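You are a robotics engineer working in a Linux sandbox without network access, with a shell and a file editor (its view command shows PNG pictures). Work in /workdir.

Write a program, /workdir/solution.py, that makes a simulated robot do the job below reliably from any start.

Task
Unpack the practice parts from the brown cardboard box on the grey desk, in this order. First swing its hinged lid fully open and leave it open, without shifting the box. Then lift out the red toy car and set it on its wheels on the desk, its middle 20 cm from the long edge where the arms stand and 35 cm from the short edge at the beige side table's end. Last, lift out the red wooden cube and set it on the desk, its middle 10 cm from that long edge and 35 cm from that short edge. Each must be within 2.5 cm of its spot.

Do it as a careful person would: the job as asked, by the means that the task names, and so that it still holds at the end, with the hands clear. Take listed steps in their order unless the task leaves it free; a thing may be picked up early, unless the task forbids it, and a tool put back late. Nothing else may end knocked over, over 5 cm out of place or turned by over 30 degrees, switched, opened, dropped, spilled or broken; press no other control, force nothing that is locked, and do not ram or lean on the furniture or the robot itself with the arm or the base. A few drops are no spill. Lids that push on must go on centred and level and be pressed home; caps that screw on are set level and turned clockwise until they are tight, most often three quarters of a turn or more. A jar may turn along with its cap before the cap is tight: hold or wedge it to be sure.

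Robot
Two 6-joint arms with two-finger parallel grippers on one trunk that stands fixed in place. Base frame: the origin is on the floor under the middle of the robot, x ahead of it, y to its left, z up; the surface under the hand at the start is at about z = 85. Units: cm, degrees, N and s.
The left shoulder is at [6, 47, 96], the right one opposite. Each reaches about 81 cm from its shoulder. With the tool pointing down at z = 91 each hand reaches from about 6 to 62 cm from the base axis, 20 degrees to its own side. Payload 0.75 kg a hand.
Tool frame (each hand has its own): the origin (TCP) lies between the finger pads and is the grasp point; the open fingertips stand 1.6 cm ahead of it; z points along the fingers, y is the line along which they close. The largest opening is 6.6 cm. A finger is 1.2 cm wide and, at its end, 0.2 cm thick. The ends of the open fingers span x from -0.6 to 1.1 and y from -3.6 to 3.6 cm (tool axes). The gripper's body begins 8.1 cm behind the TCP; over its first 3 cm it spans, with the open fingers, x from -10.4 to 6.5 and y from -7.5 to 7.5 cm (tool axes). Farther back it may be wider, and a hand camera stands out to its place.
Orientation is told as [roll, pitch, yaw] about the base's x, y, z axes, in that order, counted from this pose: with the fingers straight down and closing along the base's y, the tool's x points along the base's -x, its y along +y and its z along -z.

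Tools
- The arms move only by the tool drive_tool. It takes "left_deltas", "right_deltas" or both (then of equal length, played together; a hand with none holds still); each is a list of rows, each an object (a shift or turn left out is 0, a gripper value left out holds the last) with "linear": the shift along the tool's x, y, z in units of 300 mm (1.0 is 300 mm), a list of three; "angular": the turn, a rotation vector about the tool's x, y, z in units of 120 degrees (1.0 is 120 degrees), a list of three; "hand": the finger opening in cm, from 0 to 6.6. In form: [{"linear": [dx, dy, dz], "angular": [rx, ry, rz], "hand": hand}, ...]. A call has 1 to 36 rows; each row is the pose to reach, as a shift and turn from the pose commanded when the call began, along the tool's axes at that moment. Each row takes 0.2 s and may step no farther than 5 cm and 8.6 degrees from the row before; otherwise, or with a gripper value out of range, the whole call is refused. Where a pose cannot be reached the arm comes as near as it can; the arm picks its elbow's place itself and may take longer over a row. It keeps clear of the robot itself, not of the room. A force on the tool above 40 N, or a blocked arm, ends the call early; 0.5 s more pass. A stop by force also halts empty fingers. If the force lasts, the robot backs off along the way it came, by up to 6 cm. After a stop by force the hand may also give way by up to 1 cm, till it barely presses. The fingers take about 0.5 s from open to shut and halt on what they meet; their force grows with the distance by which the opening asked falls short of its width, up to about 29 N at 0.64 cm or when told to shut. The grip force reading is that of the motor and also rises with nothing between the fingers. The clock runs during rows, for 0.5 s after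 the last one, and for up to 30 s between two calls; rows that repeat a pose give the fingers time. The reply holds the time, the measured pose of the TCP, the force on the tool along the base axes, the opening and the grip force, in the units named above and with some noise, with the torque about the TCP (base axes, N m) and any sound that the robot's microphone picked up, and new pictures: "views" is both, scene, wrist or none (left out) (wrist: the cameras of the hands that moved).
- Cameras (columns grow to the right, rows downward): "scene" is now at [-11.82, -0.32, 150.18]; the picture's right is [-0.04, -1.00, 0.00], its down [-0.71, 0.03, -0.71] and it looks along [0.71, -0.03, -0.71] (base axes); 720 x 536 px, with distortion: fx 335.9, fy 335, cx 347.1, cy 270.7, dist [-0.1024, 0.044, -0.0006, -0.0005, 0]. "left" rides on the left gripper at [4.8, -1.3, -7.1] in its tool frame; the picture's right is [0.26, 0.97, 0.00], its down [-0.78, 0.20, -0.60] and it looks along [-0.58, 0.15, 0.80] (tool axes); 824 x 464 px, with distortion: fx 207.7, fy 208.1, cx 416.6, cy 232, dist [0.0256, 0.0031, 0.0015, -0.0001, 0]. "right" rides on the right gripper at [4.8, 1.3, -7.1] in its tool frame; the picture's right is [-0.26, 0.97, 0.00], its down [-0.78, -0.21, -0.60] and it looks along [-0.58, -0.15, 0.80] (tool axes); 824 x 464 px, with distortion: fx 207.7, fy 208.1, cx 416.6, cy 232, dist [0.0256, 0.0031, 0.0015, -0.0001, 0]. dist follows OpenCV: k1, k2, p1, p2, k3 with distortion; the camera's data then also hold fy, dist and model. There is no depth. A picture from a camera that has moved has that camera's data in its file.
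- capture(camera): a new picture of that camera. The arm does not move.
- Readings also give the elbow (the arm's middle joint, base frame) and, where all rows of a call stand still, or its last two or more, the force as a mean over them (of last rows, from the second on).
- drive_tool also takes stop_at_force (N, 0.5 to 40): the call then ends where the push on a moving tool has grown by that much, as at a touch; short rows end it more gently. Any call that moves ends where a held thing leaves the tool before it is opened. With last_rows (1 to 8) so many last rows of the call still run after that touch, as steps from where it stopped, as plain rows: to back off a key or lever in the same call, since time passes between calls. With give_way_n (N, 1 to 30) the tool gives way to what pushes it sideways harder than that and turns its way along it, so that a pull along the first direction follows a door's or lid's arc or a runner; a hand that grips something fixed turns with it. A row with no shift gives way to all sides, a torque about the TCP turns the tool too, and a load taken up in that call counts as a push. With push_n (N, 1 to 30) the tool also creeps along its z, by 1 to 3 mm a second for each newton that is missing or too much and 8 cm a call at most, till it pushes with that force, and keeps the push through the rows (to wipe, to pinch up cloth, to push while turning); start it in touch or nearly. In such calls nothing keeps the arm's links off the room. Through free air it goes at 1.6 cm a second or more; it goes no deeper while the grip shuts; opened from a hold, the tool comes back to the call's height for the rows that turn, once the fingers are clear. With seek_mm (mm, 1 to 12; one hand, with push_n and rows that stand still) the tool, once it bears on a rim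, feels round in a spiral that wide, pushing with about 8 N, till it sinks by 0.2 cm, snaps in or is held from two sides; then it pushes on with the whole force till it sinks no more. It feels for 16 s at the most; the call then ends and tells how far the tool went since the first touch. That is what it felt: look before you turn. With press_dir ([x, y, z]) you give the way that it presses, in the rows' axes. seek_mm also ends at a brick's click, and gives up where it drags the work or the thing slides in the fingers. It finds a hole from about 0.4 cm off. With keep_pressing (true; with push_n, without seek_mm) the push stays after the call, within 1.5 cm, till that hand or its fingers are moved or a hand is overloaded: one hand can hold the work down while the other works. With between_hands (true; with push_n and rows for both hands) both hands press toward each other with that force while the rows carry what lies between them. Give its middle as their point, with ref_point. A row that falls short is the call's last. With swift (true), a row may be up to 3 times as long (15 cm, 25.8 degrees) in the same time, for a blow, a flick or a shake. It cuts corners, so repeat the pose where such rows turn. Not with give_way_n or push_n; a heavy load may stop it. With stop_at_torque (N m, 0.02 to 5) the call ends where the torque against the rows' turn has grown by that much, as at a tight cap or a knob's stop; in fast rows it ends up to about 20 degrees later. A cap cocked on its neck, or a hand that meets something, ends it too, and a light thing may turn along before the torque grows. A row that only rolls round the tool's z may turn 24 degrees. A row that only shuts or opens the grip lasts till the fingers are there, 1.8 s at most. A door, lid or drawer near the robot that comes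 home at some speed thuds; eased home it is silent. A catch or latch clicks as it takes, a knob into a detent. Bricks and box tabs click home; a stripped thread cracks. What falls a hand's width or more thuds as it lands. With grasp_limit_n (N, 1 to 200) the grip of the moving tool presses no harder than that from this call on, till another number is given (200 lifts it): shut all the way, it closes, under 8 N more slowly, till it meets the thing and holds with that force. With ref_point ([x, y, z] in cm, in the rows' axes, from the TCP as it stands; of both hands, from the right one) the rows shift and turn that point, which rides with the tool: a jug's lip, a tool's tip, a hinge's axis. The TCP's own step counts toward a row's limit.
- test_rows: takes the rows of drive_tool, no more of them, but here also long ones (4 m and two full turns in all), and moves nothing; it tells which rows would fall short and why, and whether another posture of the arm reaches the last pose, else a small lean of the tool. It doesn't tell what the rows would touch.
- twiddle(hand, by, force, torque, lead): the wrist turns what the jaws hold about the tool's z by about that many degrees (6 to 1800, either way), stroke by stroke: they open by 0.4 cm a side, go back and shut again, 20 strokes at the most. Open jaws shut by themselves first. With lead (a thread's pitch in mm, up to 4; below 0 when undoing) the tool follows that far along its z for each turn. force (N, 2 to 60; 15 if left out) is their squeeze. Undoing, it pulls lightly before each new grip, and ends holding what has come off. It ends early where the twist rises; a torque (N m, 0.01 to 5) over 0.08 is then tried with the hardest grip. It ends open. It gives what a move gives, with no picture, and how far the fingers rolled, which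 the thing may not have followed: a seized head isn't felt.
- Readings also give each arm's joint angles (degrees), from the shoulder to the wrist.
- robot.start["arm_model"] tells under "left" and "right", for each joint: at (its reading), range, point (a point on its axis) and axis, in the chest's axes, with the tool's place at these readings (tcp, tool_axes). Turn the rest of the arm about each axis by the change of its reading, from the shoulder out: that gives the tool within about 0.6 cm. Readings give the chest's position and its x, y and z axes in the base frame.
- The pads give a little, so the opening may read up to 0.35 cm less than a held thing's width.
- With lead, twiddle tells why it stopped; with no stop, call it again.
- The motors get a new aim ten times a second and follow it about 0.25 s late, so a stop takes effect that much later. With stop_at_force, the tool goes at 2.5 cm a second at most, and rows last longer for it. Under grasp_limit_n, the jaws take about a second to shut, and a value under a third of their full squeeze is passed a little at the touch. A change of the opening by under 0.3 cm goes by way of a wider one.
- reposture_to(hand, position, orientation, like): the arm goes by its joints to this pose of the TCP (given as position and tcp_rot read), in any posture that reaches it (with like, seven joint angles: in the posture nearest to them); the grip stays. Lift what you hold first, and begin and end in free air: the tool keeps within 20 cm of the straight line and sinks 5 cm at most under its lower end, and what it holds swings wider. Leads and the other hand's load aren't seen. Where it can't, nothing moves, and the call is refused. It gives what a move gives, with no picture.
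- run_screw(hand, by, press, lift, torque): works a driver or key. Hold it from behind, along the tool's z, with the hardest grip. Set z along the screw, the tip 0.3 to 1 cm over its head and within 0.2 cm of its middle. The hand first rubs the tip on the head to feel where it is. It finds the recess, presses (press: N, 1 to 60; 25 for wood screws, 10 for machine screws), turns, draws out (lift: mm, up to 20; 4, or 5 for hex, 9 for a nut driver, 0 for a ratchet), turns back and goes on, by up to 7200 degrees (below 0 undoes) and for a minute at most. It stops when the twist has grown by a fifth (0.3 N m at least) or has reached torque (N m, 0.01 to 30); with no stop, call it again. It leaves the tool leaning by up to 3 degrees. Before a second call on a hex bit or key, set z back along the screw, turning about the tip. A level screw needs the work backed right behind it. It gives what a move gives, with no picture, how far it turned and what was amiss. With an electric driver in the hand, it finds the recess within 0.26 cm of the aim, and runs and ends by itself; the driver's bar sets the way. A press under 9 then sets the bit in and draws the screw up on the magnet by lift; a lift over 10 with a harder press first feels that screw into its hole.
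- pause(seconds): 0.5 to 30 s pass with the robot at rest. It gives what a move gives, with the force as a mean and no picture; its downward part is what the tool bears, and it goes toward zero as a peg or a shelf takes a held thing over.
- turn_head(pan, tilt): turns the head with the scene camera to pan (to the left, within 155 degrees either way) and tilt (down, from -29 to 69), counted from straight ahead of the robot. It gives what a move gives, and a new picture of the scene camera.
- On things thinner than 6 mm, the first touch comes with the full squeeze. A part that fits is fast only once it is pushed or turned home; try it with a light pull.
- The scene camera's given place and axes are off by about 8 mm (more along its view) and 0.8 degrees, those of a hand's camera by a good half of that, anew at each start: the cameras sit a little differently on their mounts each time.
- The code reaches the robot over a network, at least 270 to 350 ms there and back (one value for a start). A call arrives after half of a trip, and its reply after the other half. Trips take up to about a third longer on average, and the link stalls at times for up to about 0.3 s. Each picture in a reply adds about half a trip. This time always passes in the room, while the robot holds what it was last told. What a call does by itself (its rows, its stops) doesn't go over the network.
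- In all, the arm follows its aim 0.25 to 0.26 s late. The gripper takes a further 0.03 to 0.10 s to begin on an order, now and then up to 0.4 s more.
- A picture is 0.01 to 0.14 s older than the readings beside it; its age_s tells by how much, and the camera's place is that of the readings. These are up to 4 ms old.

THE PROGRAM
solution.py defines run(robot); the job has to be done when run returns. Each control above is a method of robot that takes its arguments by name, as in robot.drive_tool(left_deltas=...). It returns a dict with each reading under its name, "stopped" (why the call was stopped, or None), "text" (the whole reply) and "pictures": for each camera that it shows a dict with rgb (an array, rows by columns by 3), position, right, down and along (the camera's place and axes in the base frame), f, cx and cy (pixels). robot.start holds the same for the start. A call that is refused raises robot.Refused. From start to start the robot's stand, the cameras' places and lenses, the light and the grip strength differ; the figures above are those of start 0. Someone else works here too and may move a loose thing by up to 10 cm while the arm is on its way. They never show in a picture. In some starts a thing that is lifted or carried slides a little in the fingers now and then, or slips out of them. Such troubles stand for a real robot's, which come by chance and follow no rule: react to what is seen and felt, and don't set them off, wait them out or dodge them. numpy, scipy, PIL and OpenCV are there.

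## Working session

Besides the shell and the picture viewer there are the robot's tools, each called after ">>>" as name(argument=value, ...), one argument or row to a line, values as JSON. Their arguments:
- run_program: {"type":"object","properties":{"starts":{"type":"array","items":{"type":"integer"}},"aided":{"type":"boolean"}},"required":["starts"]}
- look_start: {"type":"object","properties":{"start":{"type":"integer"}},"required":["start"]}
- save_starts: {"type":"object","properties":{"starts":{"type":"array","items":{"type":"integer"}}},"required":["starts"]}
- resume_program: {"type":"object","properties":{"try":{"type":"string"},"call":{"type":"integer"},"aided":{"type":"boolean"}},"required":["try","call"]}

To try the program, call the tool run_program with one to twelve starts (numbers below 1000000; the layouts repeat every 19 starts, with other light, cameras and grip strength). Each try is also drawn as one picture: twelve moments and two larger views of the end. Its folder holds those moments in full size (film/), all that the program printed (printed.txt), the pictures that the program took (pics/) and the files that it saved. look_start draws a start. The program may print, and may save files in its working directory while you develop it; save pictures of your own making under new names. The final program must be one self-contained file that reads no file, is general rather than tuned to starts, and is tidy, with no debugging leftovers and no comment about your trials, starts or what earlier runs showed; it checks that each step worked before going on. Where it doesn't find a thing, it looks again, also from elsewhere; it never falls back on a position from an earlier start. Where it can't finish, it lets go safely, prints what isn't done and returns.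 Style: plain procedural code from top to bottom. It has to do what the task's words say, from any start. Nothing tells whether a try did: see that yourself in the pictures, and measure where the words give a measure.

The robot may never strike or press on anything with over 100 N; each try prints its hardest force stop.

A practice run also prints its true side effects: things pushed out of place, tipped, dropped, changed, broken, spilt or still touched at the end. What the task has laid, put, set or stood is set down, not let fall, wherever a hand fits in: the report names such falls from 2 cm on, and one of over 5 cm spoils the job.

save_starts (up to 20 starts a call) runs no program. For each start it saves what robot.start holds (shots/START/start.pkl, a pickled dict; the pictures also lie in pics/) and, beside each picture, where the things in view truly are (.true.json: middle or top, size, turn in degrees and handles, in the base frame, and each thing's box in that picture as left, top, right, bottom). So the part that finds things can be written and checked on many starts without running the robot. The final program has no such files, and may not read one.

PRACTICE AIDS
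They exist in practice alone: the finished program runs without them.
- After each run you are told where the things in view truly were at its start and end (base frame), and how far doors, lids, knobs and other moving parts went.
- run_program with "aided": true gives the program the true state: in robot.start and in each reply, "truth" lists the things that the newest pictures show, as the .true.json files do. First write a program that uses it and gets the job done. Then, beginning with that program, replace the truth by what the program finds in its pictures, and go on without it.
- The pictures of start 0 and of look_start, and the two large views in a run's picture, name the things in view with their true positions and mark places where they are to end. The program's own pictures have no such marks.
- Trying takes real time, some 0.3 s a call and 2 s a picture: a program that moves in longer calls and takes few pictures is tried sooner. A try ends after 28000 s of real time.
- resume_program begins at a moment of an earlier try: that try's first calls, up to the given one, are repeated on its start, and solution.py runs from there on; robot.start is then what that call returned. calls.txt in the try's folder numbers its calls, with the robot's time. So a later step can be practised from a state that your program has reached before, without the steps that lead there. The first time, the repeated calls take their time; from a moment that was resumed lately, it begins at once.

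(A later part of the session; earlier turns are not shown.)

>>> run_program(
  starts=[53949,55050,56151,57252,58353,59454,60555,61656,62757,63858,64959,66060],
)

```text
start 53949: the program ran to its end; ended at 188 s after 68 calls; force stops 0; side effects: none; picture: runs/054_start53949/film.png
truly, at the start (base frame, cm): mailer box lid middle [34.4, 15.0, 89.3], turned to -0.0 degrees (shut 0.0, open 150.0); grey desk front strip top [33.5, 25.0, 85.0], turned -90.0 degrees; cardboard mailer box middle [35.5, 15.0, 87.2], turned -90.0 degrees; pendant reset key middle [60.2, 6.6, 89.7], slid to -0.0 (shut 0.0, open 0.2); teach pendant middle [64.9, 8.7, 88.1], turned -89.0 degrees
truly, at the end (base frame, cm): mailer box lid middle [46.5, 14.9, 93.1], turned to 150.0 degrees (shut 0.0, open 150.0); toy car middle [40.9, -9.6, 86.6], turned -90.0 degrees; grey desk front strip top [33.5, 25.0, 85.0], turned -90.0 degrees; wooden cube middle [30.0, -10.7, 87.0], turned -148.0 degrees; cardboard mailer box middle [36.0, 14.8, 87.2], turned -89.0 degrees; toy car wheel middle [40.8, -12.3, 85.7], turned to -13.3 degrees (shut 0.0, open 360.0); board eraser middle [56.0, 66.5, 86.5], turned -6.0 degrees
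truly, parts that move: mailer box lid turns from 0 (shut) to 150 (open) degrees: -0 at the start, -0 to 150 on the way, 150 at the end; pendant reset key slides from 0 (shut) to 2 (open) mm: -0 at the start, -0 to -0 on the way, -0 at the end; toy car wheel turns from 0 (shut) to 360 (open) degrees: 1.5 at the start, -13.3 to 1.5 on the way, -13.3 at the end; pendant teach switch turns from 0 (shut) to 70 (open) degrees: 0 at the start, 0 to 0 on the way, 0 at the end; emergency stop button slides from 0 (shut) to 4 (open) mm: 0 at the start, 0 to 0 on the way, 0 at the end; toy car wheel turns from 0 (shut) to 360 (open) degrees: -0.5 at the start, -0.5 to -0.5 on the way, -0.5 at the end; toy car wheel turns from 0 (shut) to 360 (open) degrees: -0.6 at the start, -0.6 to -0.6 on the way, -0.6 at the end; toy car wheel turns from 0 (shut) to 360 (open) degrees: -1.3 at the start, -1.3 to -1.3 on the way, -1.3 at the end
Done: the lid is open, and the car and the cube are on their spots.

start 55050: the program ran to its end; ended at 217 s after 77 calls; force stops 0; side effects: none; picture: runs/054_start55050/film.png
truly, at the start (base frame, cm): mailer box lid middle [34.4, 10.0, 89.3], turned to -0.0 degrees (shut 0.0, open 150.0); grey desk front strip top [33.5, 20.0, 85.0], turned -90.0 degrees; cardboard mailer box middle [35.5, 10.0, 87.2], turned -90.0 degrees; pendant reset key middle [60.2, 1.6, 89.7], slid to -0.0 (shut 0.0, open 0.2)
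truly, at the end (base frame, cm): mailer box lid middle [46.3, 10.0, 93.1], turned to 150.0 degrees (shut 0.0, open 150.0); toy car middle [41.4, -14.4, 86.6], turned -89.0 degrees; grey desk front strip top [33.5, 20.0, 85.0], turned -90.0 degrees; wooden cube middle [31.0, -14.6, 87.0], turned -149.0 degrees; toy car wheel middle [41.4, -17.0, 85.7], turned to -10.0 degrees (shut 0.0, open 360.0); cardboard mailer box middle [35.9, 10.0, 87.2], turned -90.0 degrees; board eraser middle [56.0, 61.5, 86.5], turned -6.0 degrees
truly, parts that move: mailer box lid turns from 0 (shut) to 150 (open) degrees: -0 at the start, -0 to 150 on the way, 150 at the end; pendant reset key slides from 0 (shut) to 2 (open) mm: -0 at the start, -0 to -0 on the way, -0 at the end; toy car wheel turns from 0 (shut) to 360 (open) degrees: 0.3 at the start, -10 to 0.3 on the way, -10 at the end; pendant teach switch turns from 0 (shut) to 70 (open) degrees: 0 at the start, 0 to 0 on the way, 0 at the end; emergency stop button slides from 0 (shut) to 4 (open) mm: 0 at the start, 0 to 0 on the way, 0 at the end; laptop space bar slides from 0 (shut) to 2 (open) mm: -0 at the start, -0 to -0 on the way, -0 at the end; toy car wheel turns from 0 (shut) to 360 (open) degrees: 0.1 at the start, 0.1 to 0.1 on the way, 0.1 at the end; toy car wheel turns from 0 (shut) to 360 (open) degrees: -0.2 at the start, -0.2 to -0.2 on the way, -0.2 at the end
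Once more: the cube is not where it was
Done: the lid is open, and the car and the cube are on their spots.

start 56151: the program ran to its end; ended at 192 s after 71 calls; force stops 0; side effects: none; picture: runs/054_start56151/film.png
truly, at the start (base frame, cm): mailer box lid middle [39.4, 15.0, 89.3], turned to -0.0 degrees (shut 0.0, open 150.0); grey desk front strip top [38.5, 25.0, 85.0], turned -90.0 degrees; cardboard mailer box middle [40.5, 15.0, 87.2], turned -90.0 degrees; pendant reset key middle [65.2, 6.6, 89.7], slid to -0.0 (shut 0.0, open 0.2)
truly, at the end (base frame, cm): mailer box lid middle [51.5, 14.9, 93.1], turned to 150.0 degrees (shut 0.0, open 150.0); toy car middle [45.5, -9.0, 86.6], turned -90.0 degrees; grey desk front strip top [38.5, 25.0, 85.0], turned -90.0 degrees; wooden cube middle [34.7, -9.4, 87.0], turned -148.0 degrees; cardboard mailer box middle [41.0, 14.8, 87.2], turned -90.0 degrees; toy car wheel middle [45.5, -11.6, 85.7], turned to -14.2 degrees (shut 0.0, open 360.0)
truly, parts that move: mailer box lid turns from 0 (shut) to 150 (open) degrees: -0 at the start, -0 to 150 on the way, 150 at the end; pendant reset key slides from 0 (shut) to 2 (open) mm: -0 at the start, -0 to -0 on the way, -0 at the end; toy car wheel turns from 0 (shut) to 360 (open) degrees: 1.4 at the start, -14.2 to 1.4 on the way, -14.2 at the end; pendant teach switch turns from 0 (shut) to 70 (open) degrees: 0 at the start, 0 to 0 on the way, 0 at the end; emergency stop button slides from 0 (shut) to 4 (open) mm: 0 at the start, 0 to 0 on the way, 0 at the end; laptop space bar slides from 0 (shut) to 2 (open) mm: -0 at the start, -0 to -0 on the way, -0 at the end; toy car wheel turns from 0 (shut) to 360 (open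) degrees: 0.2 at the start, 0.2 to 0.2 on the way, 0.2 at the end; toy car wheel turns from 0 (shut) to 360 (open) degrees: 0.3 at the start, 0.3 to 0.3 on the way, 0.3 at the end
Done: the lid is open, and the car and the cube are on their spots.

start 57252: the program ran to its end; ended at 191 s after 69 calls; force stops 0; side effects: none; picture: runs/054_start57252/film.png
truly, at the start (base frame, cm): mailer box lid middle [34.4, 15.0, 89.3], turned to -0.0 degrees (shut 0.0, open 150.0); grey desk front strip top [33.5, 25.0, 85.0], turned -90.0 degrees; cardboard mailer box middle [35.5, 15.0, 87.2], turned -90.0 degrees; pendant reset key middle [60.2, 6.6, 89.7], slid to -0.0 (shut 0.0, open 0.2); teach pendant middle [64.9, 8.7, 88.1], turned -89.0 degrees
truly, at the end (base frame, cm): mailer box lid middle [46.4, 14.8, 93.1], turned to 150.0 degrees (shut 0.0, open 150.0); toy car middle [41.1, -10.3, 86.6], turned -90.0 degrees; grey desk front strip top [33.5, 25.0, 85.0], turned -90.0 degrees; wooden cube middle [30.8, -10.1, 87.0], turned -150.0 degrees; cardboard mailer box middle [36.0, 14.8, 87.2], turned -90.0 degrees; toy car wheel middle [41.1, -12.9, 85.7], turned to -5.2 degrees (shut 0.0, open 360.0); toy car wheel middle [41.1, -7.6, 85.7], turned to -11.1 degrees (shut 0.0, open 360.0); board eraser middle [56.0, 66.5, 86.5], turned -6.0 degrees
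truly, parts that move: mailer box lid turns from 0 (shut) to 150 (open) degrees: -0 at the start, -0 to 150 on the way, 150 at the end; pendant reset key slides from 0 (shut) to 2 (open) mm: -0 at the start, -0 to -0 on the way, -0 at the end; toy car wheel turns from 0 (shut) to 360 (open) degrees: 1.3 at the start, 0.5 to 1.3 on the way, 0.5 at the end; pendant teach switch turns from 0 (shut) to 70 (open) degrees: 0 at the start, 0 to 0 on the way, 0 at the end; emergency stop button slides from 0 (shut) to 4 (open) mm: 0 at the start, 0 to 0 on the way, 0 at the end; laptop space bar slides from 0 (shut) to 2 (open) mm: -0 at the start, -0 to -0 on the way, -0 at the end; toy car wheel turns from 0 (shut) to 360 (open) degrees: 0.5 at the start, 0.5 to 0.5 on the way, 0.5 at the end; toy car wheel turns from 0 (shut) to 360 (open) degrees: 0.8 at the start, 0.8 to 0.8 on the way, 0.8 at the end
Done: the lid is open, and the car and the cube are on their spots.

start 58353: the program ran to its end; ended at 179 s after 69 calls; force stops 0; side effects: none; picture: runs/054_start58353/film.png
truly, at the start (base frame, cm): mailer box lid middle [34.4, 10.0, 89.3], turned to -0.0 degrees (shut 0.0, open 150.0); grey desk front strip top [33.5, 20.0, 85.0], turned -90.0 degrees; cardboard mailer box middle [35.5, 10.0, 87.2], turned -90.0 degrees; pendant reset key middle [60.2, 1.6, 89.7], slid to -0.0 (shut 0.0, open 0.2)
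truly, at the end (base frame, cm): mailer box lid middle [46.4, 9.9, 93.1], turned to 150.0 degrees (shut 0.0, open 150.0); toy car middle [41.1, -15.1, 86.6], turned -90.0 degrees; grey desk front strip top [33.5, 20.0, 85.0], turned -90.0 degrees; wooden cube middle [30.4, -15.1, 87.0], turned -148.0 degrees; toy car wheel middle [41.1, -17.8, 85.7], turned to -2.0 degrees (shut 0.0, open 360.0); toy car wheel middle [41.1, -12.5, 85.7], turned to 16.7 degrees (shut 0.0, open 360.0); cardboard mailer box middle [35.9, 9.8, 87.2], turned -90.0 degrees; board eraser middle [56.0, 61.5, 86.5], turned -6.0 degrees
truly, parts that move: mailer box lid turns from 0 (shut) to 150 (open) degrees: -0 at the start, -0 to 150 on the way, 150 at the end; pendant reset key slides from 0 (shut) to 2 (open) mm: -0 at the start, -0 to -0 on the way, -0 at the end; toy car wheel turns from 0 (shut) to 360 (open) degrees: 1.4 at the start, -0.3 to 1.4 on the way, -0.3 at the end; pendant teach switch turns from 0 (shut) to 70 (open) degrees: 0 at the start, 0 to 0 on the way, 0 at the end; emergency stop button slides from 0 (shut) to 4 (open) mm: 0 at the start, 0 to 0 on the way, 0 at the end; toy car wheel turns from 0 (shut) to 360 (open) degrees: -0.3 at the start, -0.3 to -0.3 on the way, -0.3 at the end; toy car wheel turns from 0 (shut) to 360 (open) degrees: -0.3 at the start, -0.3 to -0.3 on the way, -0.3 at the end; toy car wheel turns from 0 (shut) to 360 (open) degrees: -4.8 at the start, -4.8 to -4.8 on the way, -4.8 at the end
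Done: the lid is open, and the car and the cube are on their spots.

start 59454: the program ran to its end; ended at 186 s after 69 calls; force stops 0; side effects: none; picture: runs/054_start59454/film.png
truly, at the start (base frame, cm): mailer box lid middle [39.4, 15.0, 89.3], turned to -0.0 degrees (shut 0.0, open 150.0); grey desk front strip top [38.5, 25.0, 85.0], turned -90.0 degrees; cardboard mailer box middle [40.5, 15.0, 87.2], turned -90.0 degrees; pendant reset key middle [65.2, 6.6, 89.7], slid to -0.0 (shut 0.0, open 0.2)
truly, at the end (base frame, cm): mailer box lid middle [51.5, 15.0, 93.1], turned to 150.0 degrees (shut 0.0, open 150.0); toy car middle [45.8, -9.6, 86.6], turned -91.0 degrees; grey desk front strip top [38.5, 25.0, 85.0], turned -90.0 degrees; wooden cube middle [36.0, -10.3, 87.0], turned -150.0 degrees; cardboard mailer box middle [41.1, 14.8, 87.2], turned -89.0 degrees; toy car wheel middle [45.8, -12.3, 85.7], turned to -22.0 degrees (shut 0.0, open 360.0); toy car wheel middle [45.9, -7.0, 85.7], turned to -20.2 degrees (shut 0.0, open 360.0)
truly, parts that move: mailer box lid turns from 0 (shut) to 150 (open) degrees: -0 at the start, -0 to 150 on the way, 150 at the end; pendant reset key slides from 0 (shut) to 2 (open) mm: -0 at the start, -0 to -0 on the way, -0 at the end; toy car wheel turns from 0 (shut) to 360 (open) degrees: -0 at the start, -0 to -0 on the way, -0 at the end; toy car wheel turns from 0 (shut) to 360 (open) degrees: -0 at the start, -0 to -0 on the way, -0 at the end; toy car wheel turns from 0 (shut) to 360 (open) degrees: -3.9 at the start, -3.9 to -3.9 on the way, -3.9 at the end; pendant teach switch turns from 0 (shut) to 70 (open) degrees: 0 at the start, 0 to 0 on the way, 0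 at the end; emergency stop button slides from 0 (shut) to 4 (open) mm: 0 at the start, 0 to 0 on the way, 0 at the end; laptop space bar slides from 0 (shut) to 2 (open) mm: -0 at the start, -0 to -0 on the way, -0 at the end
Done: the lid is open, and the car and the cube are on their spots.

start 60555: the program ran to its end; ended at 187 s after 72 calls; force stops 0; side effects: none; picture: runs/054_start60555/film.png
truly, at the start (base frame, cm): mailer box lid middle [34.4, 15.0, 89.3], turned to -0.0 degrees (shut 0.0, open 150.0); grey desk front strip top [33.5, 25.0, 85.0], turned -90.0 degrees; cardboard mailer box middle [35.5, 15.0, 87.2], turned -90.0 degrees; pendant reset key middle [60.2, 6.6, 89.7], slid to -0.0 (shut 0.0, open 0.2)
truly, at the end (base frame, cm): mailer box lid middle [46.5, 15.0, 93.1], turned to 150.0 degrees (shut 0.0, open 150.0); toy car middle [41.3, -10.4, 86.6], turned -92.0 degrees; grey desk front strip top [33.5, 25.0, 85.0], turned -90.0 degrees; wooden cube middle [31.2, -10.5, 87.0], turned -150.0 degrees; cardboard mailer box middle [36.0, 15.0, 87.2], turned -90.0 degrees; toy car wheel middle [41.3, -13.1, 85.7], turned to -12.3 degrees (shut 0.0, open 360.0); toy car wheel middle [41.4, -7.8, 85.7], turned to 3.5 degrees (shut 0.0, open 360.0); board eraser middle [56.0, 66.5, 86.5], turned -6.0 degrees
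truly, parts that move: mailer box lid turns from 0 (shut) to 150 (open) degrees: -0 at the start, -0 to 150 on the way, 150 at the end; pendant reset key slides from 0 (shut) to 2 (open) mm: -0 at the start, -0 to -0 on the way, -0 at the end; toy car wheel turns from 0 (shut) to 360 (open) degrees: -1 at the start, -1 to -1 on the way, -1 at the end; toy car wheel turns from 0 (shut) to 360 (open) degrees: -0.1 at the start, -1.9 to -0.1 on the way, -1.9 at the end; toy car wheel turns from 0 (shut) to 360 (open) degrees: -0.7 at the start, -0.7 to -0.6 on the way, -0.6 at the end; pendant teach switch turns from 0 (shut) to 70 (open) degrees: 0 at the start, 0 to 0 on the way, 0 at the end; emergency stop button slides from 0 (shut) to 4 (open) mm: 0 at the start, 0 to 0 on the way, 0 at the end; laptop space bar slides from 0 (shut) to 2 (open) mm: -0 at the start, -0 to -0 on the way, -0 at the end
Done: the lid is open, and the car and the cube are on their spots.

start 61656: the program ran to its end; ended at 183 s after 64 calls; force stops 0; side effects: none; picture: runs/054_start61656/film.png
truly, at the start (base frame, cm): mailer box lid middle [34.4, 10.0, 89.3], turned to -0.0 degrees (shut 0.0, open 150.0); grey desk front strip top [33.5, 20.0, 85.0], turned -90.0 degrees; cardboard mailer box middle [35.5, 10.0, 87.2], turned -90.0 degrees; pendant reset key middle [60.2, 1.6, 89.7], slid to -0.0 (shut 0.0, open 0.2); teach pendant middle [64.9, 3.7, 88.1], turned -89.0 degrees
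truly, at the end (base frame, cm): mailer box lid middle [46.5, 10.0, 93.1], turned to 150.0 degrees (shut 0.0, open 150.0); toy car middle [41.2, -14.2, 86.6], turned -92.0 degrees; grey desk front strip top [33.5, 20.0, 85.0], turned -90.0 degrees; wooden cube middle [29.8, -13.9, 87.0], turned -163.0 degrees; toy car wheel middle [41.1, -16.8, 85.7], turned to -18.7 degrees (shut 0.0, open 360.0); toy car wheel middle [41.3, -11.5, 85.7], turned to -0.8 degrees (shut 0.0, open 360.0); cardboard mailer box middle [36.0, 9.9, 87.2], turned -90.0 degrees; board eraser middle [56.0, 61.5, 86.5], turned -6.0 degrees
truly, parts that move: mailer box lid turns from 0 (shut) to 150 (open) degrees: -0 at the start, -0 to 150 on the way, 150 at the end; pendant reset key slides from 0 (shut) to 2 (open) mm: -0 at the start, -0 to -0 on the way, -0 at the end; toy car wheel turns from 0 (shut) to 360 (open) degrees: 1.4 at the start, -0.4 to 1.4 on the way, 0.1 at the end; pendant teach switch turns from 0 (shut) to 70 (open) degrees: 0 at the start, 0 to 0 on the way, 0 at the end; emergency stop button slides from 0 (shut) to 4 (open) mm: 0 at the start, 0 to 0 on the way, 0 at the end; laptop space bar slides from 0 (shut) to 2 (open) mm: -0 at the start, -0 to -0 on the way, -0 at the end; toy car wheel turns from 0 (shut) to 360 (open) degrees: 0.4 at the start, 0.4 to 0.4 on the way, 0.4 at the end; toy car wheel turns from 0 (shut) to 360 (open) degrees: 0.1 at the start, 0.1 to 0.1 on the way, 0.1 at the end
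Done: the lid is open, and the car and the cube are on their spots.

start 62757: the program ran to its end; ended at 189 s after 72 calls; force stops 0; side effects: none; picture: runs/054_start62757/film.png
truly, at the start (base frame, cm): mailer box lid middle [39.4, 15.0, 89.3], turned to -0.0 degrees (shut 0.0, open 150.0); grey desk front strip top [38.5, 25.0, 85.0], turned -90.0 degrees; cardboard mailer box middle [40.5, 15.0, 87.2], turned -90.0 degrees; pendant reset key middle [65.2, 6.6, 89.7], slid to -0.0 (shut 0.0, open 0.2)
truly, at the end (base frame, cm): mailer box lid middle [51.4, 14.9, 93.1], turned to 150.0 degrees (shut 0.0, open 150.0); toy car middle [46.1, -9.5, 86.6], turned -91.0 degrees; grey desk front strip top [38.5, 25.0, 85.0], turned -90.0 degrees; wooden cube middle [34.9, -9.5, 87.0], turned -148.0 degrees; cardboard mailer box middle [40.9, 14.9, 87.2], turned -90.0 degrees; toy car wheel middle [46.0, -12.1, 85.7], turned to -5.5 degrees (shut 0.0, open 360.0); toy car wheel middle [46.2, -6.8, 85.7], turned to 19.0 degrees (shut 0.0, open 360.0)
truly, parts that move: mailer box lid turns from 0 (shut) to 150 (open) degrees: -0 at the start, -0 to 150 on the way, 150 at the end; pendant reset key slides from 0 (shut) to 2 (open) mm: -0 at the start, -0 to -0 on the way, -0 at the end; toy car wheel turns from 0 (shut) to 360 (open) degrees: 0.8 at the start, 0.8 to 1 on the way, 1 at the end; pendant teach switch turns from 0 (shut) to 70 (open) degrees: 0 at the start, 0 to 0 on the way, 0 at the end; emergency stop button slides from 0 (shut) to 4 (open) mm: 0 at the start, 0 to 0 on the way, 0 at the end; laptop space bar slides from 0 (shut) to 2 (open) mm: -0 at the start, -0 to -0 on the way, -0 at the end; toy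 car wheel turns from 0 (shut) to 360 (open) degrees: 1 at the start, -1.8 to 1 on the way, -1.8 at the end; toy car wheel turns from 0 (shut) to 360 (open) degrees: 1.1 at the start, -1.6 to 1.1 on the way, -1.6 at the end
Done: the lid is open, and the car and the cube are on their spots.

start 63858: the program ran to its end; ended at 242 s after 93 calls; force stops 0; side effects: none; picture: runs/054_start63858/film.png
truly, at the start (base frame, cm): mailer box lid middle [34.4, 15.0, 89.3], turned to -0.0 degrees (shut 0.0, open 150.0); grey desk front strip top [33.5, 25.0, 85.0], turned -90.0 degrees; cardboard mailer box middle [35.5, 15.0, 87.2], turned -90.0 degrees; pendant reset key middle [60.2, 6.6, 89.7], slid to -0.0 (shut 0.0, open 0.2); teach pendant middle [64.9, 8.7, 88.1], turned -89.0 degrees
truly, at the end (base frame, cm): mailer box lid middle [46.5, 14.9, 93.1], turned to 150.0 degrees (shut 0.0, open 150.0); toy car middle [41.2, -9.8, 86.6], turned -90.0 degrees; grey desk front strip top [33.5, 25.0, 85.0], turned -90.0 degrees; wooden cube middle [31.3, -9.6, 87.0], turned -133.0 degrees; cardboard mailer box middle [36.0, 14.9, 87.2], turned -90.0 degrees; toy car wheel middle [41.2, -12.5, 85.7], turned to -3.8 degrees (shut 0.0, open 360.0); toy car wheel middle [41.3, -7.2, 85.7], turned to -13.3 degrees (shut 0.0, open 360.0); board eraser middle [56.0, 66.5, 86.5], turned -6.0 degrees
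truly, parts that move: mailer box lid turns from 0 (shut) to 150 (open) degrees: -0 at the start, -0 to 150 on the way, 150 at the end; pendant reset key slides from 0 (shut) to 2 (open) mm: -0 at the start, -0 to -0 on the way, -0 at the end; toy car wheel turns from 0 (shut) to 360 (open) degrees: 0.8 at the start, -0.6 to 0.8 on the way, -0.6 at the end; pendant teach switch turns from 0 (shut) to 70 (open) degrees: 0 at the start, 0 to 0 on the way, 0 at the end; emergency stop button slides from 0 (shut) to 4 (open) mm: 0 at the start, 0 to 0 on the way, 0 at the end; laptop space bar slides from 0 (shut) to 2 (open) mm: -0 at the start, -0 to -0 on the way, -0 at the end; toy car wheel turns from 0 (shut) to 360 (open) degrees: -0.6 at the start, -0.6 to -0.6 on the way, -0.6 at the end; toy car wheel turns from 0 (shut) to 360 (open) degrees: -0.3 at the start, -0.3 to -0.3 on the way, -0.3 at the end
Done: the lid is open, and the car and the cube are on their spots.

start 64959: the program ran to its end; ended at 185 s after 69 calls; force stops 0; side effects: none; picture: runs/054_start64959/film.png
truly, at the start (base frame, cm): mailer box lid middle [34.4, 15.0, 89.3], turned to -0.0 degrees (shut 0.0, open 150.0); grey desk front strip top [33.5, 25.0, 85.0], turned -90.0 degrees; cardboard mailer box middle [35.5, 15.0, 87.2], turned -90.0 degrees; pendant reset key middle [60.2, 6.6, 89.7], slid to -0.0 (shut 0.0, open 0.2)
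truly, at the end (base frame, cm): mailer box lid middle [46.3, 14.9, 93.1], turned to 150.0 degrees (shut 0.0, open 150.0); toy car middle [40.5, -10.0, 86.6], turned -90.0 degrees; grey desk front strip top [33.5, 25.0, 85.0], turned -90.0 degrees; wooden cube middle [30.6, -10.3, 87.0], turned -150.0 degrees; cardboard mailer box middle [35.9, 14.9, 87.2], turned -90.0 degrees; toy car wheel middle [40.5, -12.6, 85.7], turned to -13.3 degrees (shut 0.0, open 360.0); toy car wheel middle [40.5, -7.3, 85.7], turned to -4.5 degrees (shut 0.0, open 360.0); board eraser middle [56.0, 66.5, 86.5], turned -6.0 degrees
truly, parts that move: mailer box lid turns from 0 (shut) to 150 (open) degrees: -0 at the start, -0 to 150 on the way, 150 at the end; pendant reset key slides from 0 (shut) to 2 (open) mm: -0 at the start, -0 to -0 on the way, -0 at the end; toy car wheel turns from 0 (shut) to 360 (open) degrees: 0.8 at the start, -1 to 0.8 on the way, -0.9 at the end; pendant teach switch turns from 0 (shut) to 70 (open) degrees: 0 at the start, 0 to 0 on the way, 0 at the end; emergency stop button slides from 0 (shut) to 4 (open) mm: 0 at the start, 0 to 0 on the way, 0 at the end; toy car wheel turns from 0 (shut) to 360 (open) degrees: -0.9 at the start, -1.1 to -0.9 on the way, -1.1 at the end; toy car wheel turns from 0 (shut) to 360 (open) degrees: -0.8 at the start, -0.8 to -0.8 on the way, -0.8 at the end; toy car wheel turns from 0 (shut) to 360 (open) degrees: -1 at the start, -1 to -1 on the way, -1 at the end
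Done: the lid is open, and the car and the cube are on their spots.

start 66060: the program ran to its end; ended at 185 s after 69 calls; force stops 0; side effects: none; picture: runs/054_start66060/film.png
truly, at the start (base frame, cm): mailer box lid middle [34.4, 15.0, 89.3], turned to -0.0 degrees (shut 0.0, open 150.0); grey desk front strip top [33.5, 25.0, 85.0], turned -90.0 degrees; cardboard mailer box middle [35.5, 15.0, 87.2], turned -90.0 degrees; pendant reset key middle [60.2, 6.6, 89.7], slid to -0.0 (shut 0.0, open 0.2)
truly, at the end (base frame, cm): mailer box lid middle [46.5, 14.8, 93.1], turned to 150.0 degrees (shut 0.0, open 150.0); toy car middle [41.6, -10.9, 86.6], turned -91.0 degrees; grey desk front strip top [33.5, 25.0, 85.0], turned -90.0 degrees; wooden cube middle [30.9, -10.3, 87.0], turned -148.0 degrees; cardboard mailer box middle [36.1, 14.7, 87.2], turned -89.0 degrees; toy car wheel middle [41.5, -13.6, 85.7], turned to 15.0 degrees (shut 0.0, open 360.0); toy car wheel middle [41.6, -8.3, 85.7], turned to 0.4 degrees (shut 0.0, open 360.0); board eraser middle [56.0, 66.5, 86.5], turned -6.0 degrees
truly, parts that move: mailer box lid turns from 0 (shut) to 150 (open) degrees: -0 at the start, -0 to 150 on the way, 150 at the end; pendant reset key slides from 0 (shut) to 2 (open) mm: -0 at the start, -0 to -0 on the way, -0 at the end; toy car wheel turns from 0 (shut) to 360 (open) degrees: 4.7 at the start, 0.8 to 4.7 on the way, 0.8 at the end; pendant teach switch turns from 0 (shut) to 70 (open) degrees: 0 at the start, 0 to 0 on the way, 0 at the end; emergency stop button slides from 0 (shut) to 4 (open) mm: 0 at the start, 0 to 0 on the way, 0 at the end; laptop space bar slides from 0 (shut) to 2 (open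) mm: -0 at the start, -0 to -0 on the way, -0 at the end; toy car wheel turns from 0 (shut) to 360 (open) degrees: 0.8 at the start, 0.8 to 0.8 on the way, 0.8 at the end; toy car wheel turns from 0 (shut) to 360 (open) degrees: 1.2 at the start, 1.2 to 1.2 on the way, 1.2 at the end
Done: the lid is open, and the car and the cube are on their spots.
```

```bash
cd /workdir && cmp solution.py dev/solution_v6.py && cmp solution.py runs/054_start63858/solution.py && echo "same as tried" && python3 - <<'EOF'
import numpy as np
# start: desk strip middle, box at start, box at end, car, cube (all from the run report)
R={53949:((33.5,25),(35.5,15),(36.0,14.8),(40.9,-9.6),(30.0,-10.7)),
55050:((33.5,20),(35.5,10),(35.9,10.0),(41.4,-14.4),(31.0,-14.6)),
56151:((38.5,25),(40.5,15),(41.0,14.8),(45.5,-9.0),(34.7,-9.4)),
57252:((33.5,25),(35.5,15),(36.0,14.8),(41.1,-10.3),(30.8,-10.1)),
58353:((33.5,20),(35.5,10),(35.9,9.8),(41.1,-15.1),(30.4,-15.1)),
59454:((38.5,25),(40.5,15),(41.1,14.8),(45.8,-9.6),(36.0,-10.3)),
60555:((33.5,25),(35.5,15),(36.0,15.0),(41.3,-10.4),(31.2,-10.5)),
61656:((33.5,20),(35.5,10),(36.0,9.9),(41.2,-14.2),(29.8,-13.9)),
62757:((38.5,25),(40.5,15),(40.9,14.9),(46.1,-9.5),(34.9,-9.5)),
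63858:((33.5,25),(35.5,15),(36.0,14.9),(41.2,-9.8),(31.3,-9.6)),
64959:((33.5,25),(35.5,15),(35.9,14.9),(40.5,-10.0),(30.6,-10.3)),
66060:((33.5,25),(35.5,15),(36.1,14.7),(41.6,-10.9),(30.9,-10.3))}
for s,v in R.items():
    d,b0,b1,car,cube=map(np.array,v)
    print(s,'car %.1f cube %.1f box %.1f'%(np.linalg.norm(car-(d+[7.5,-35])),np.linalg.norm(cube-(d+[-2.5,-35])),np.linalg.norm(b1-b0)))
EOF
grep -h -A12 "front strip" shots/0/pics/*scene.true.json 2>/dev/null | head -30; cat runs/054_start63858/printed.txt; ls runs/054_start63858/pics | grep png | tr '\n' ' '
```

```text
same as tried
53949 car 0.4 cube 1.2 box 0.5
55050 car 0.7 cube 0.4 box 0.4
56151 car 1.1 cube 1.4 box 0.5
57252 car 0.3 cube 0.2 box 0.5
58353 car 0.1 cube 0.6 box 0.4
59454 car 0.4 cube 0.3 box 0.6
60555 car 0.5 cube 0.5 box 0.5
61656 car 0.8 cube 1.6 box 0.5
62757 car 0.5 cube 1.2 box 0.4
63858 car 0.3 cube 0.5 box 0.5
64959 car 0.5 cube 0.5 box 0.4
66060 car 1.1 cube 0.3 box 0.7
{"time_s": 0.0, "things": [{"name": "mailer box lid", "centre": [39.4, 15.0, 89.3], "handles": [[35.5, 15.0, 89.7]], "moves": "turns", "axis": [0.0, 1.0, 0.0], "pivot": [45.7, 15.0, 89.7], "now": -0.0, "shut_open": [0.0, 150.0], "box": [214, 286, 344, 334]}, {"name": "grey desk front strip", "top": [38.5, 25.0, 85.0], "size": [120.0, 24.0], "yaw": -90.0}, {"name": "cardboard mailer box", "centre": [40.5, 15.0, 87.2], "size": [29.6, 10.4, 4.5], "yaw": -90.0, "tilt": 0, "foot_top_z": [85.0, 89.5], "box": [219, 286, 344, 336]}, {"name": "pendant reset key", "centre": [65.2, 6.6, 89.7], "handles": [[65.2, 6.6, 89.9]], "moves": "slides", "axis": [0.0, 0.0, -1.0], "now": -0.0, "shut_open": [0.0, 0.2], "box": [312, 236, 324, 240]}]}
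Done: the lid is open, and the car and the cube are on their spots.
000_left.png 000_right.png 000_scene.png 001_scene.png 003_scene.png 004_left.png 006_left.png 007_left.png 009_left.png 010_left.png 012_left.png 021_left.png 022_left.png 024_left.png 028_left.png 032_scene.png 033_right.png 035_right.png 037_right.png 038_right.png 066_scene.png 067_left.png 069_left.png 071_left.png 072_left.png 093_scene.png 094_right.png 095_right.png 097_right.png 098_right.png 118_scene.png 
```

View /workdir/runs/054_start63858/film.png

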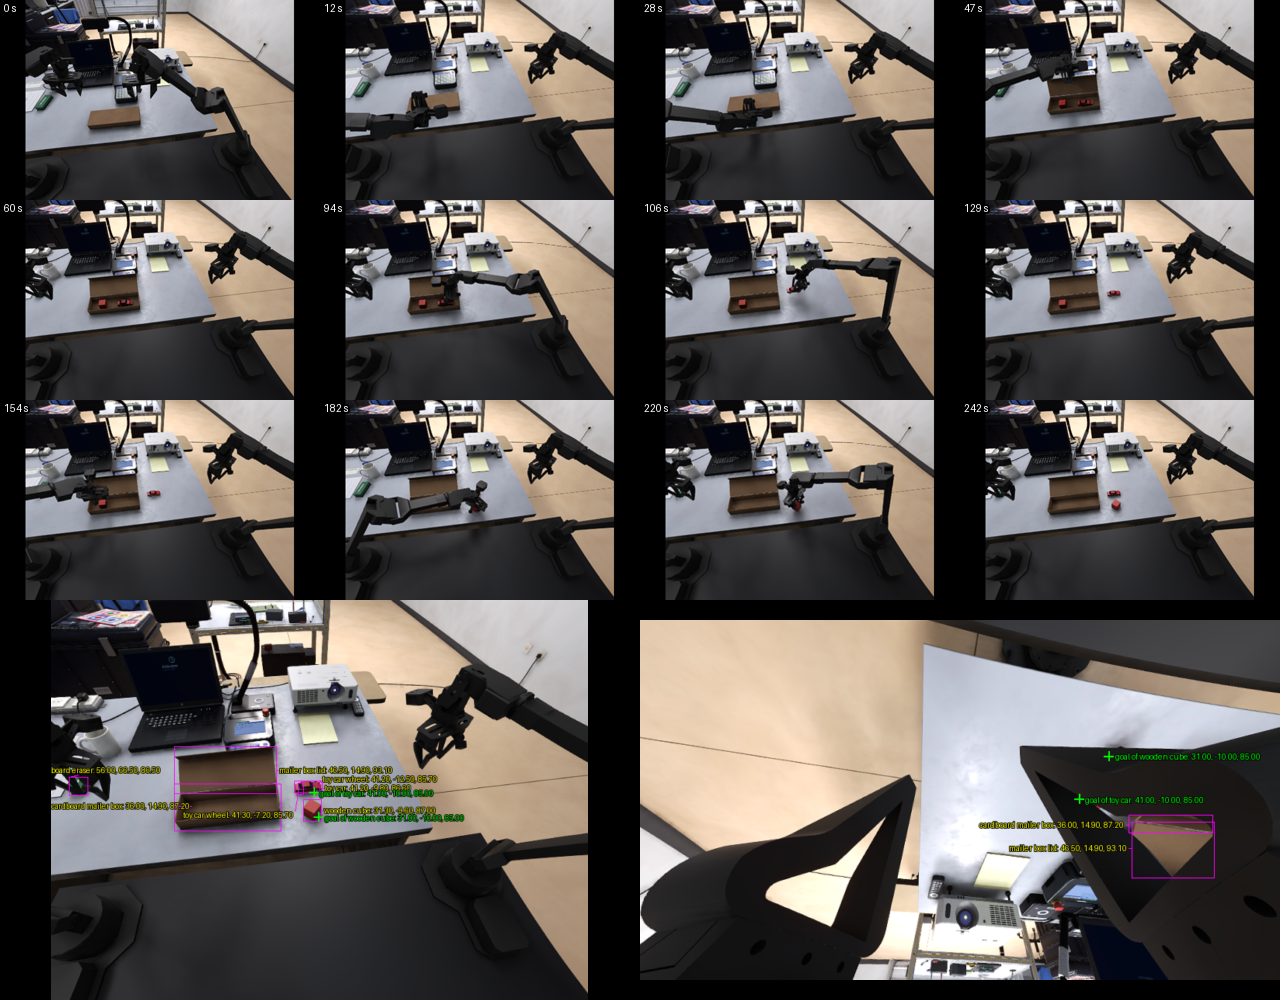

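View /workdir/runs/054_start61656/film.png

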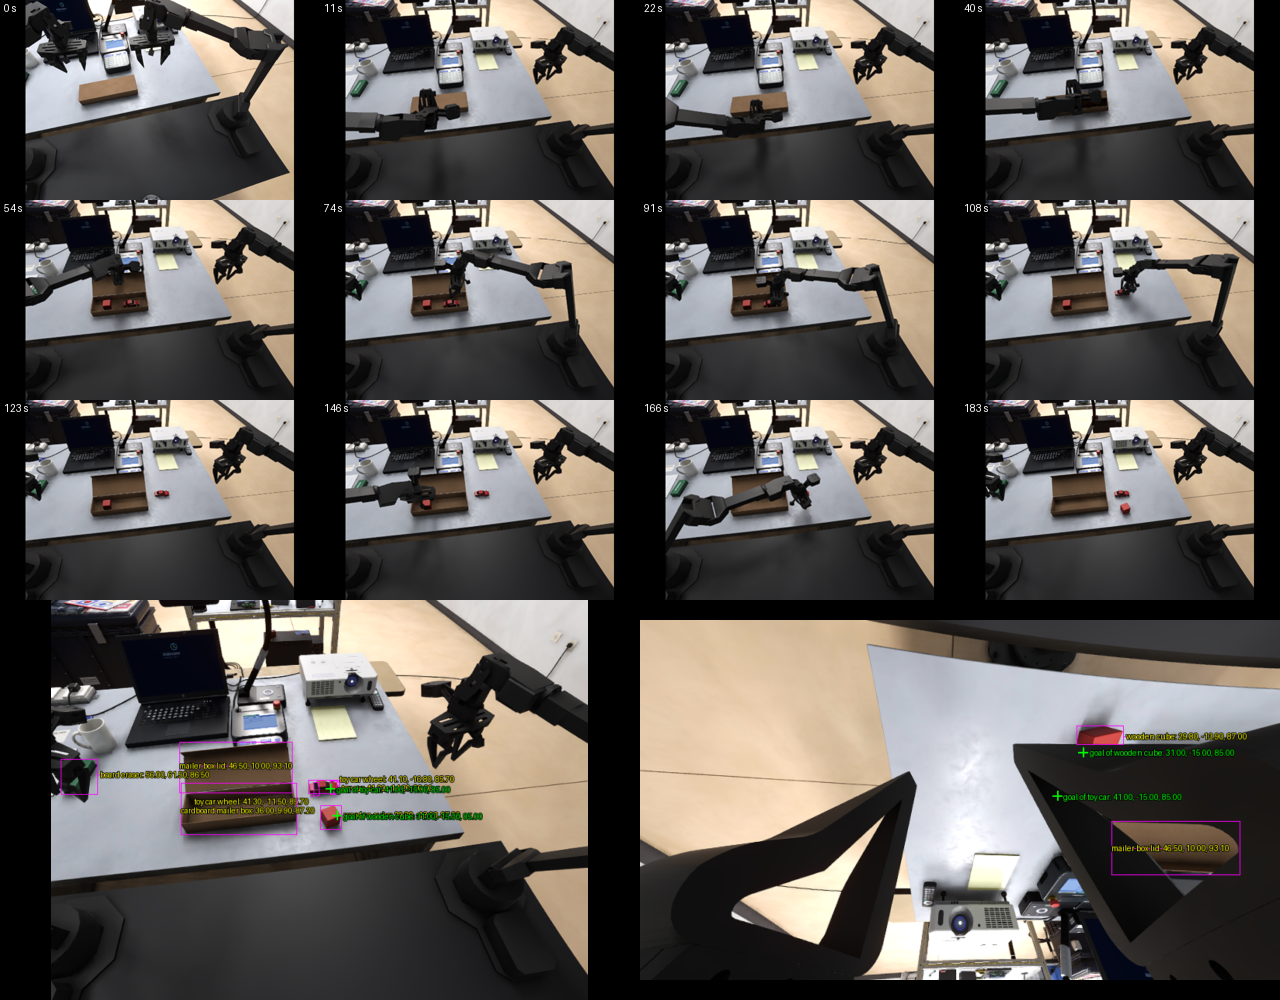

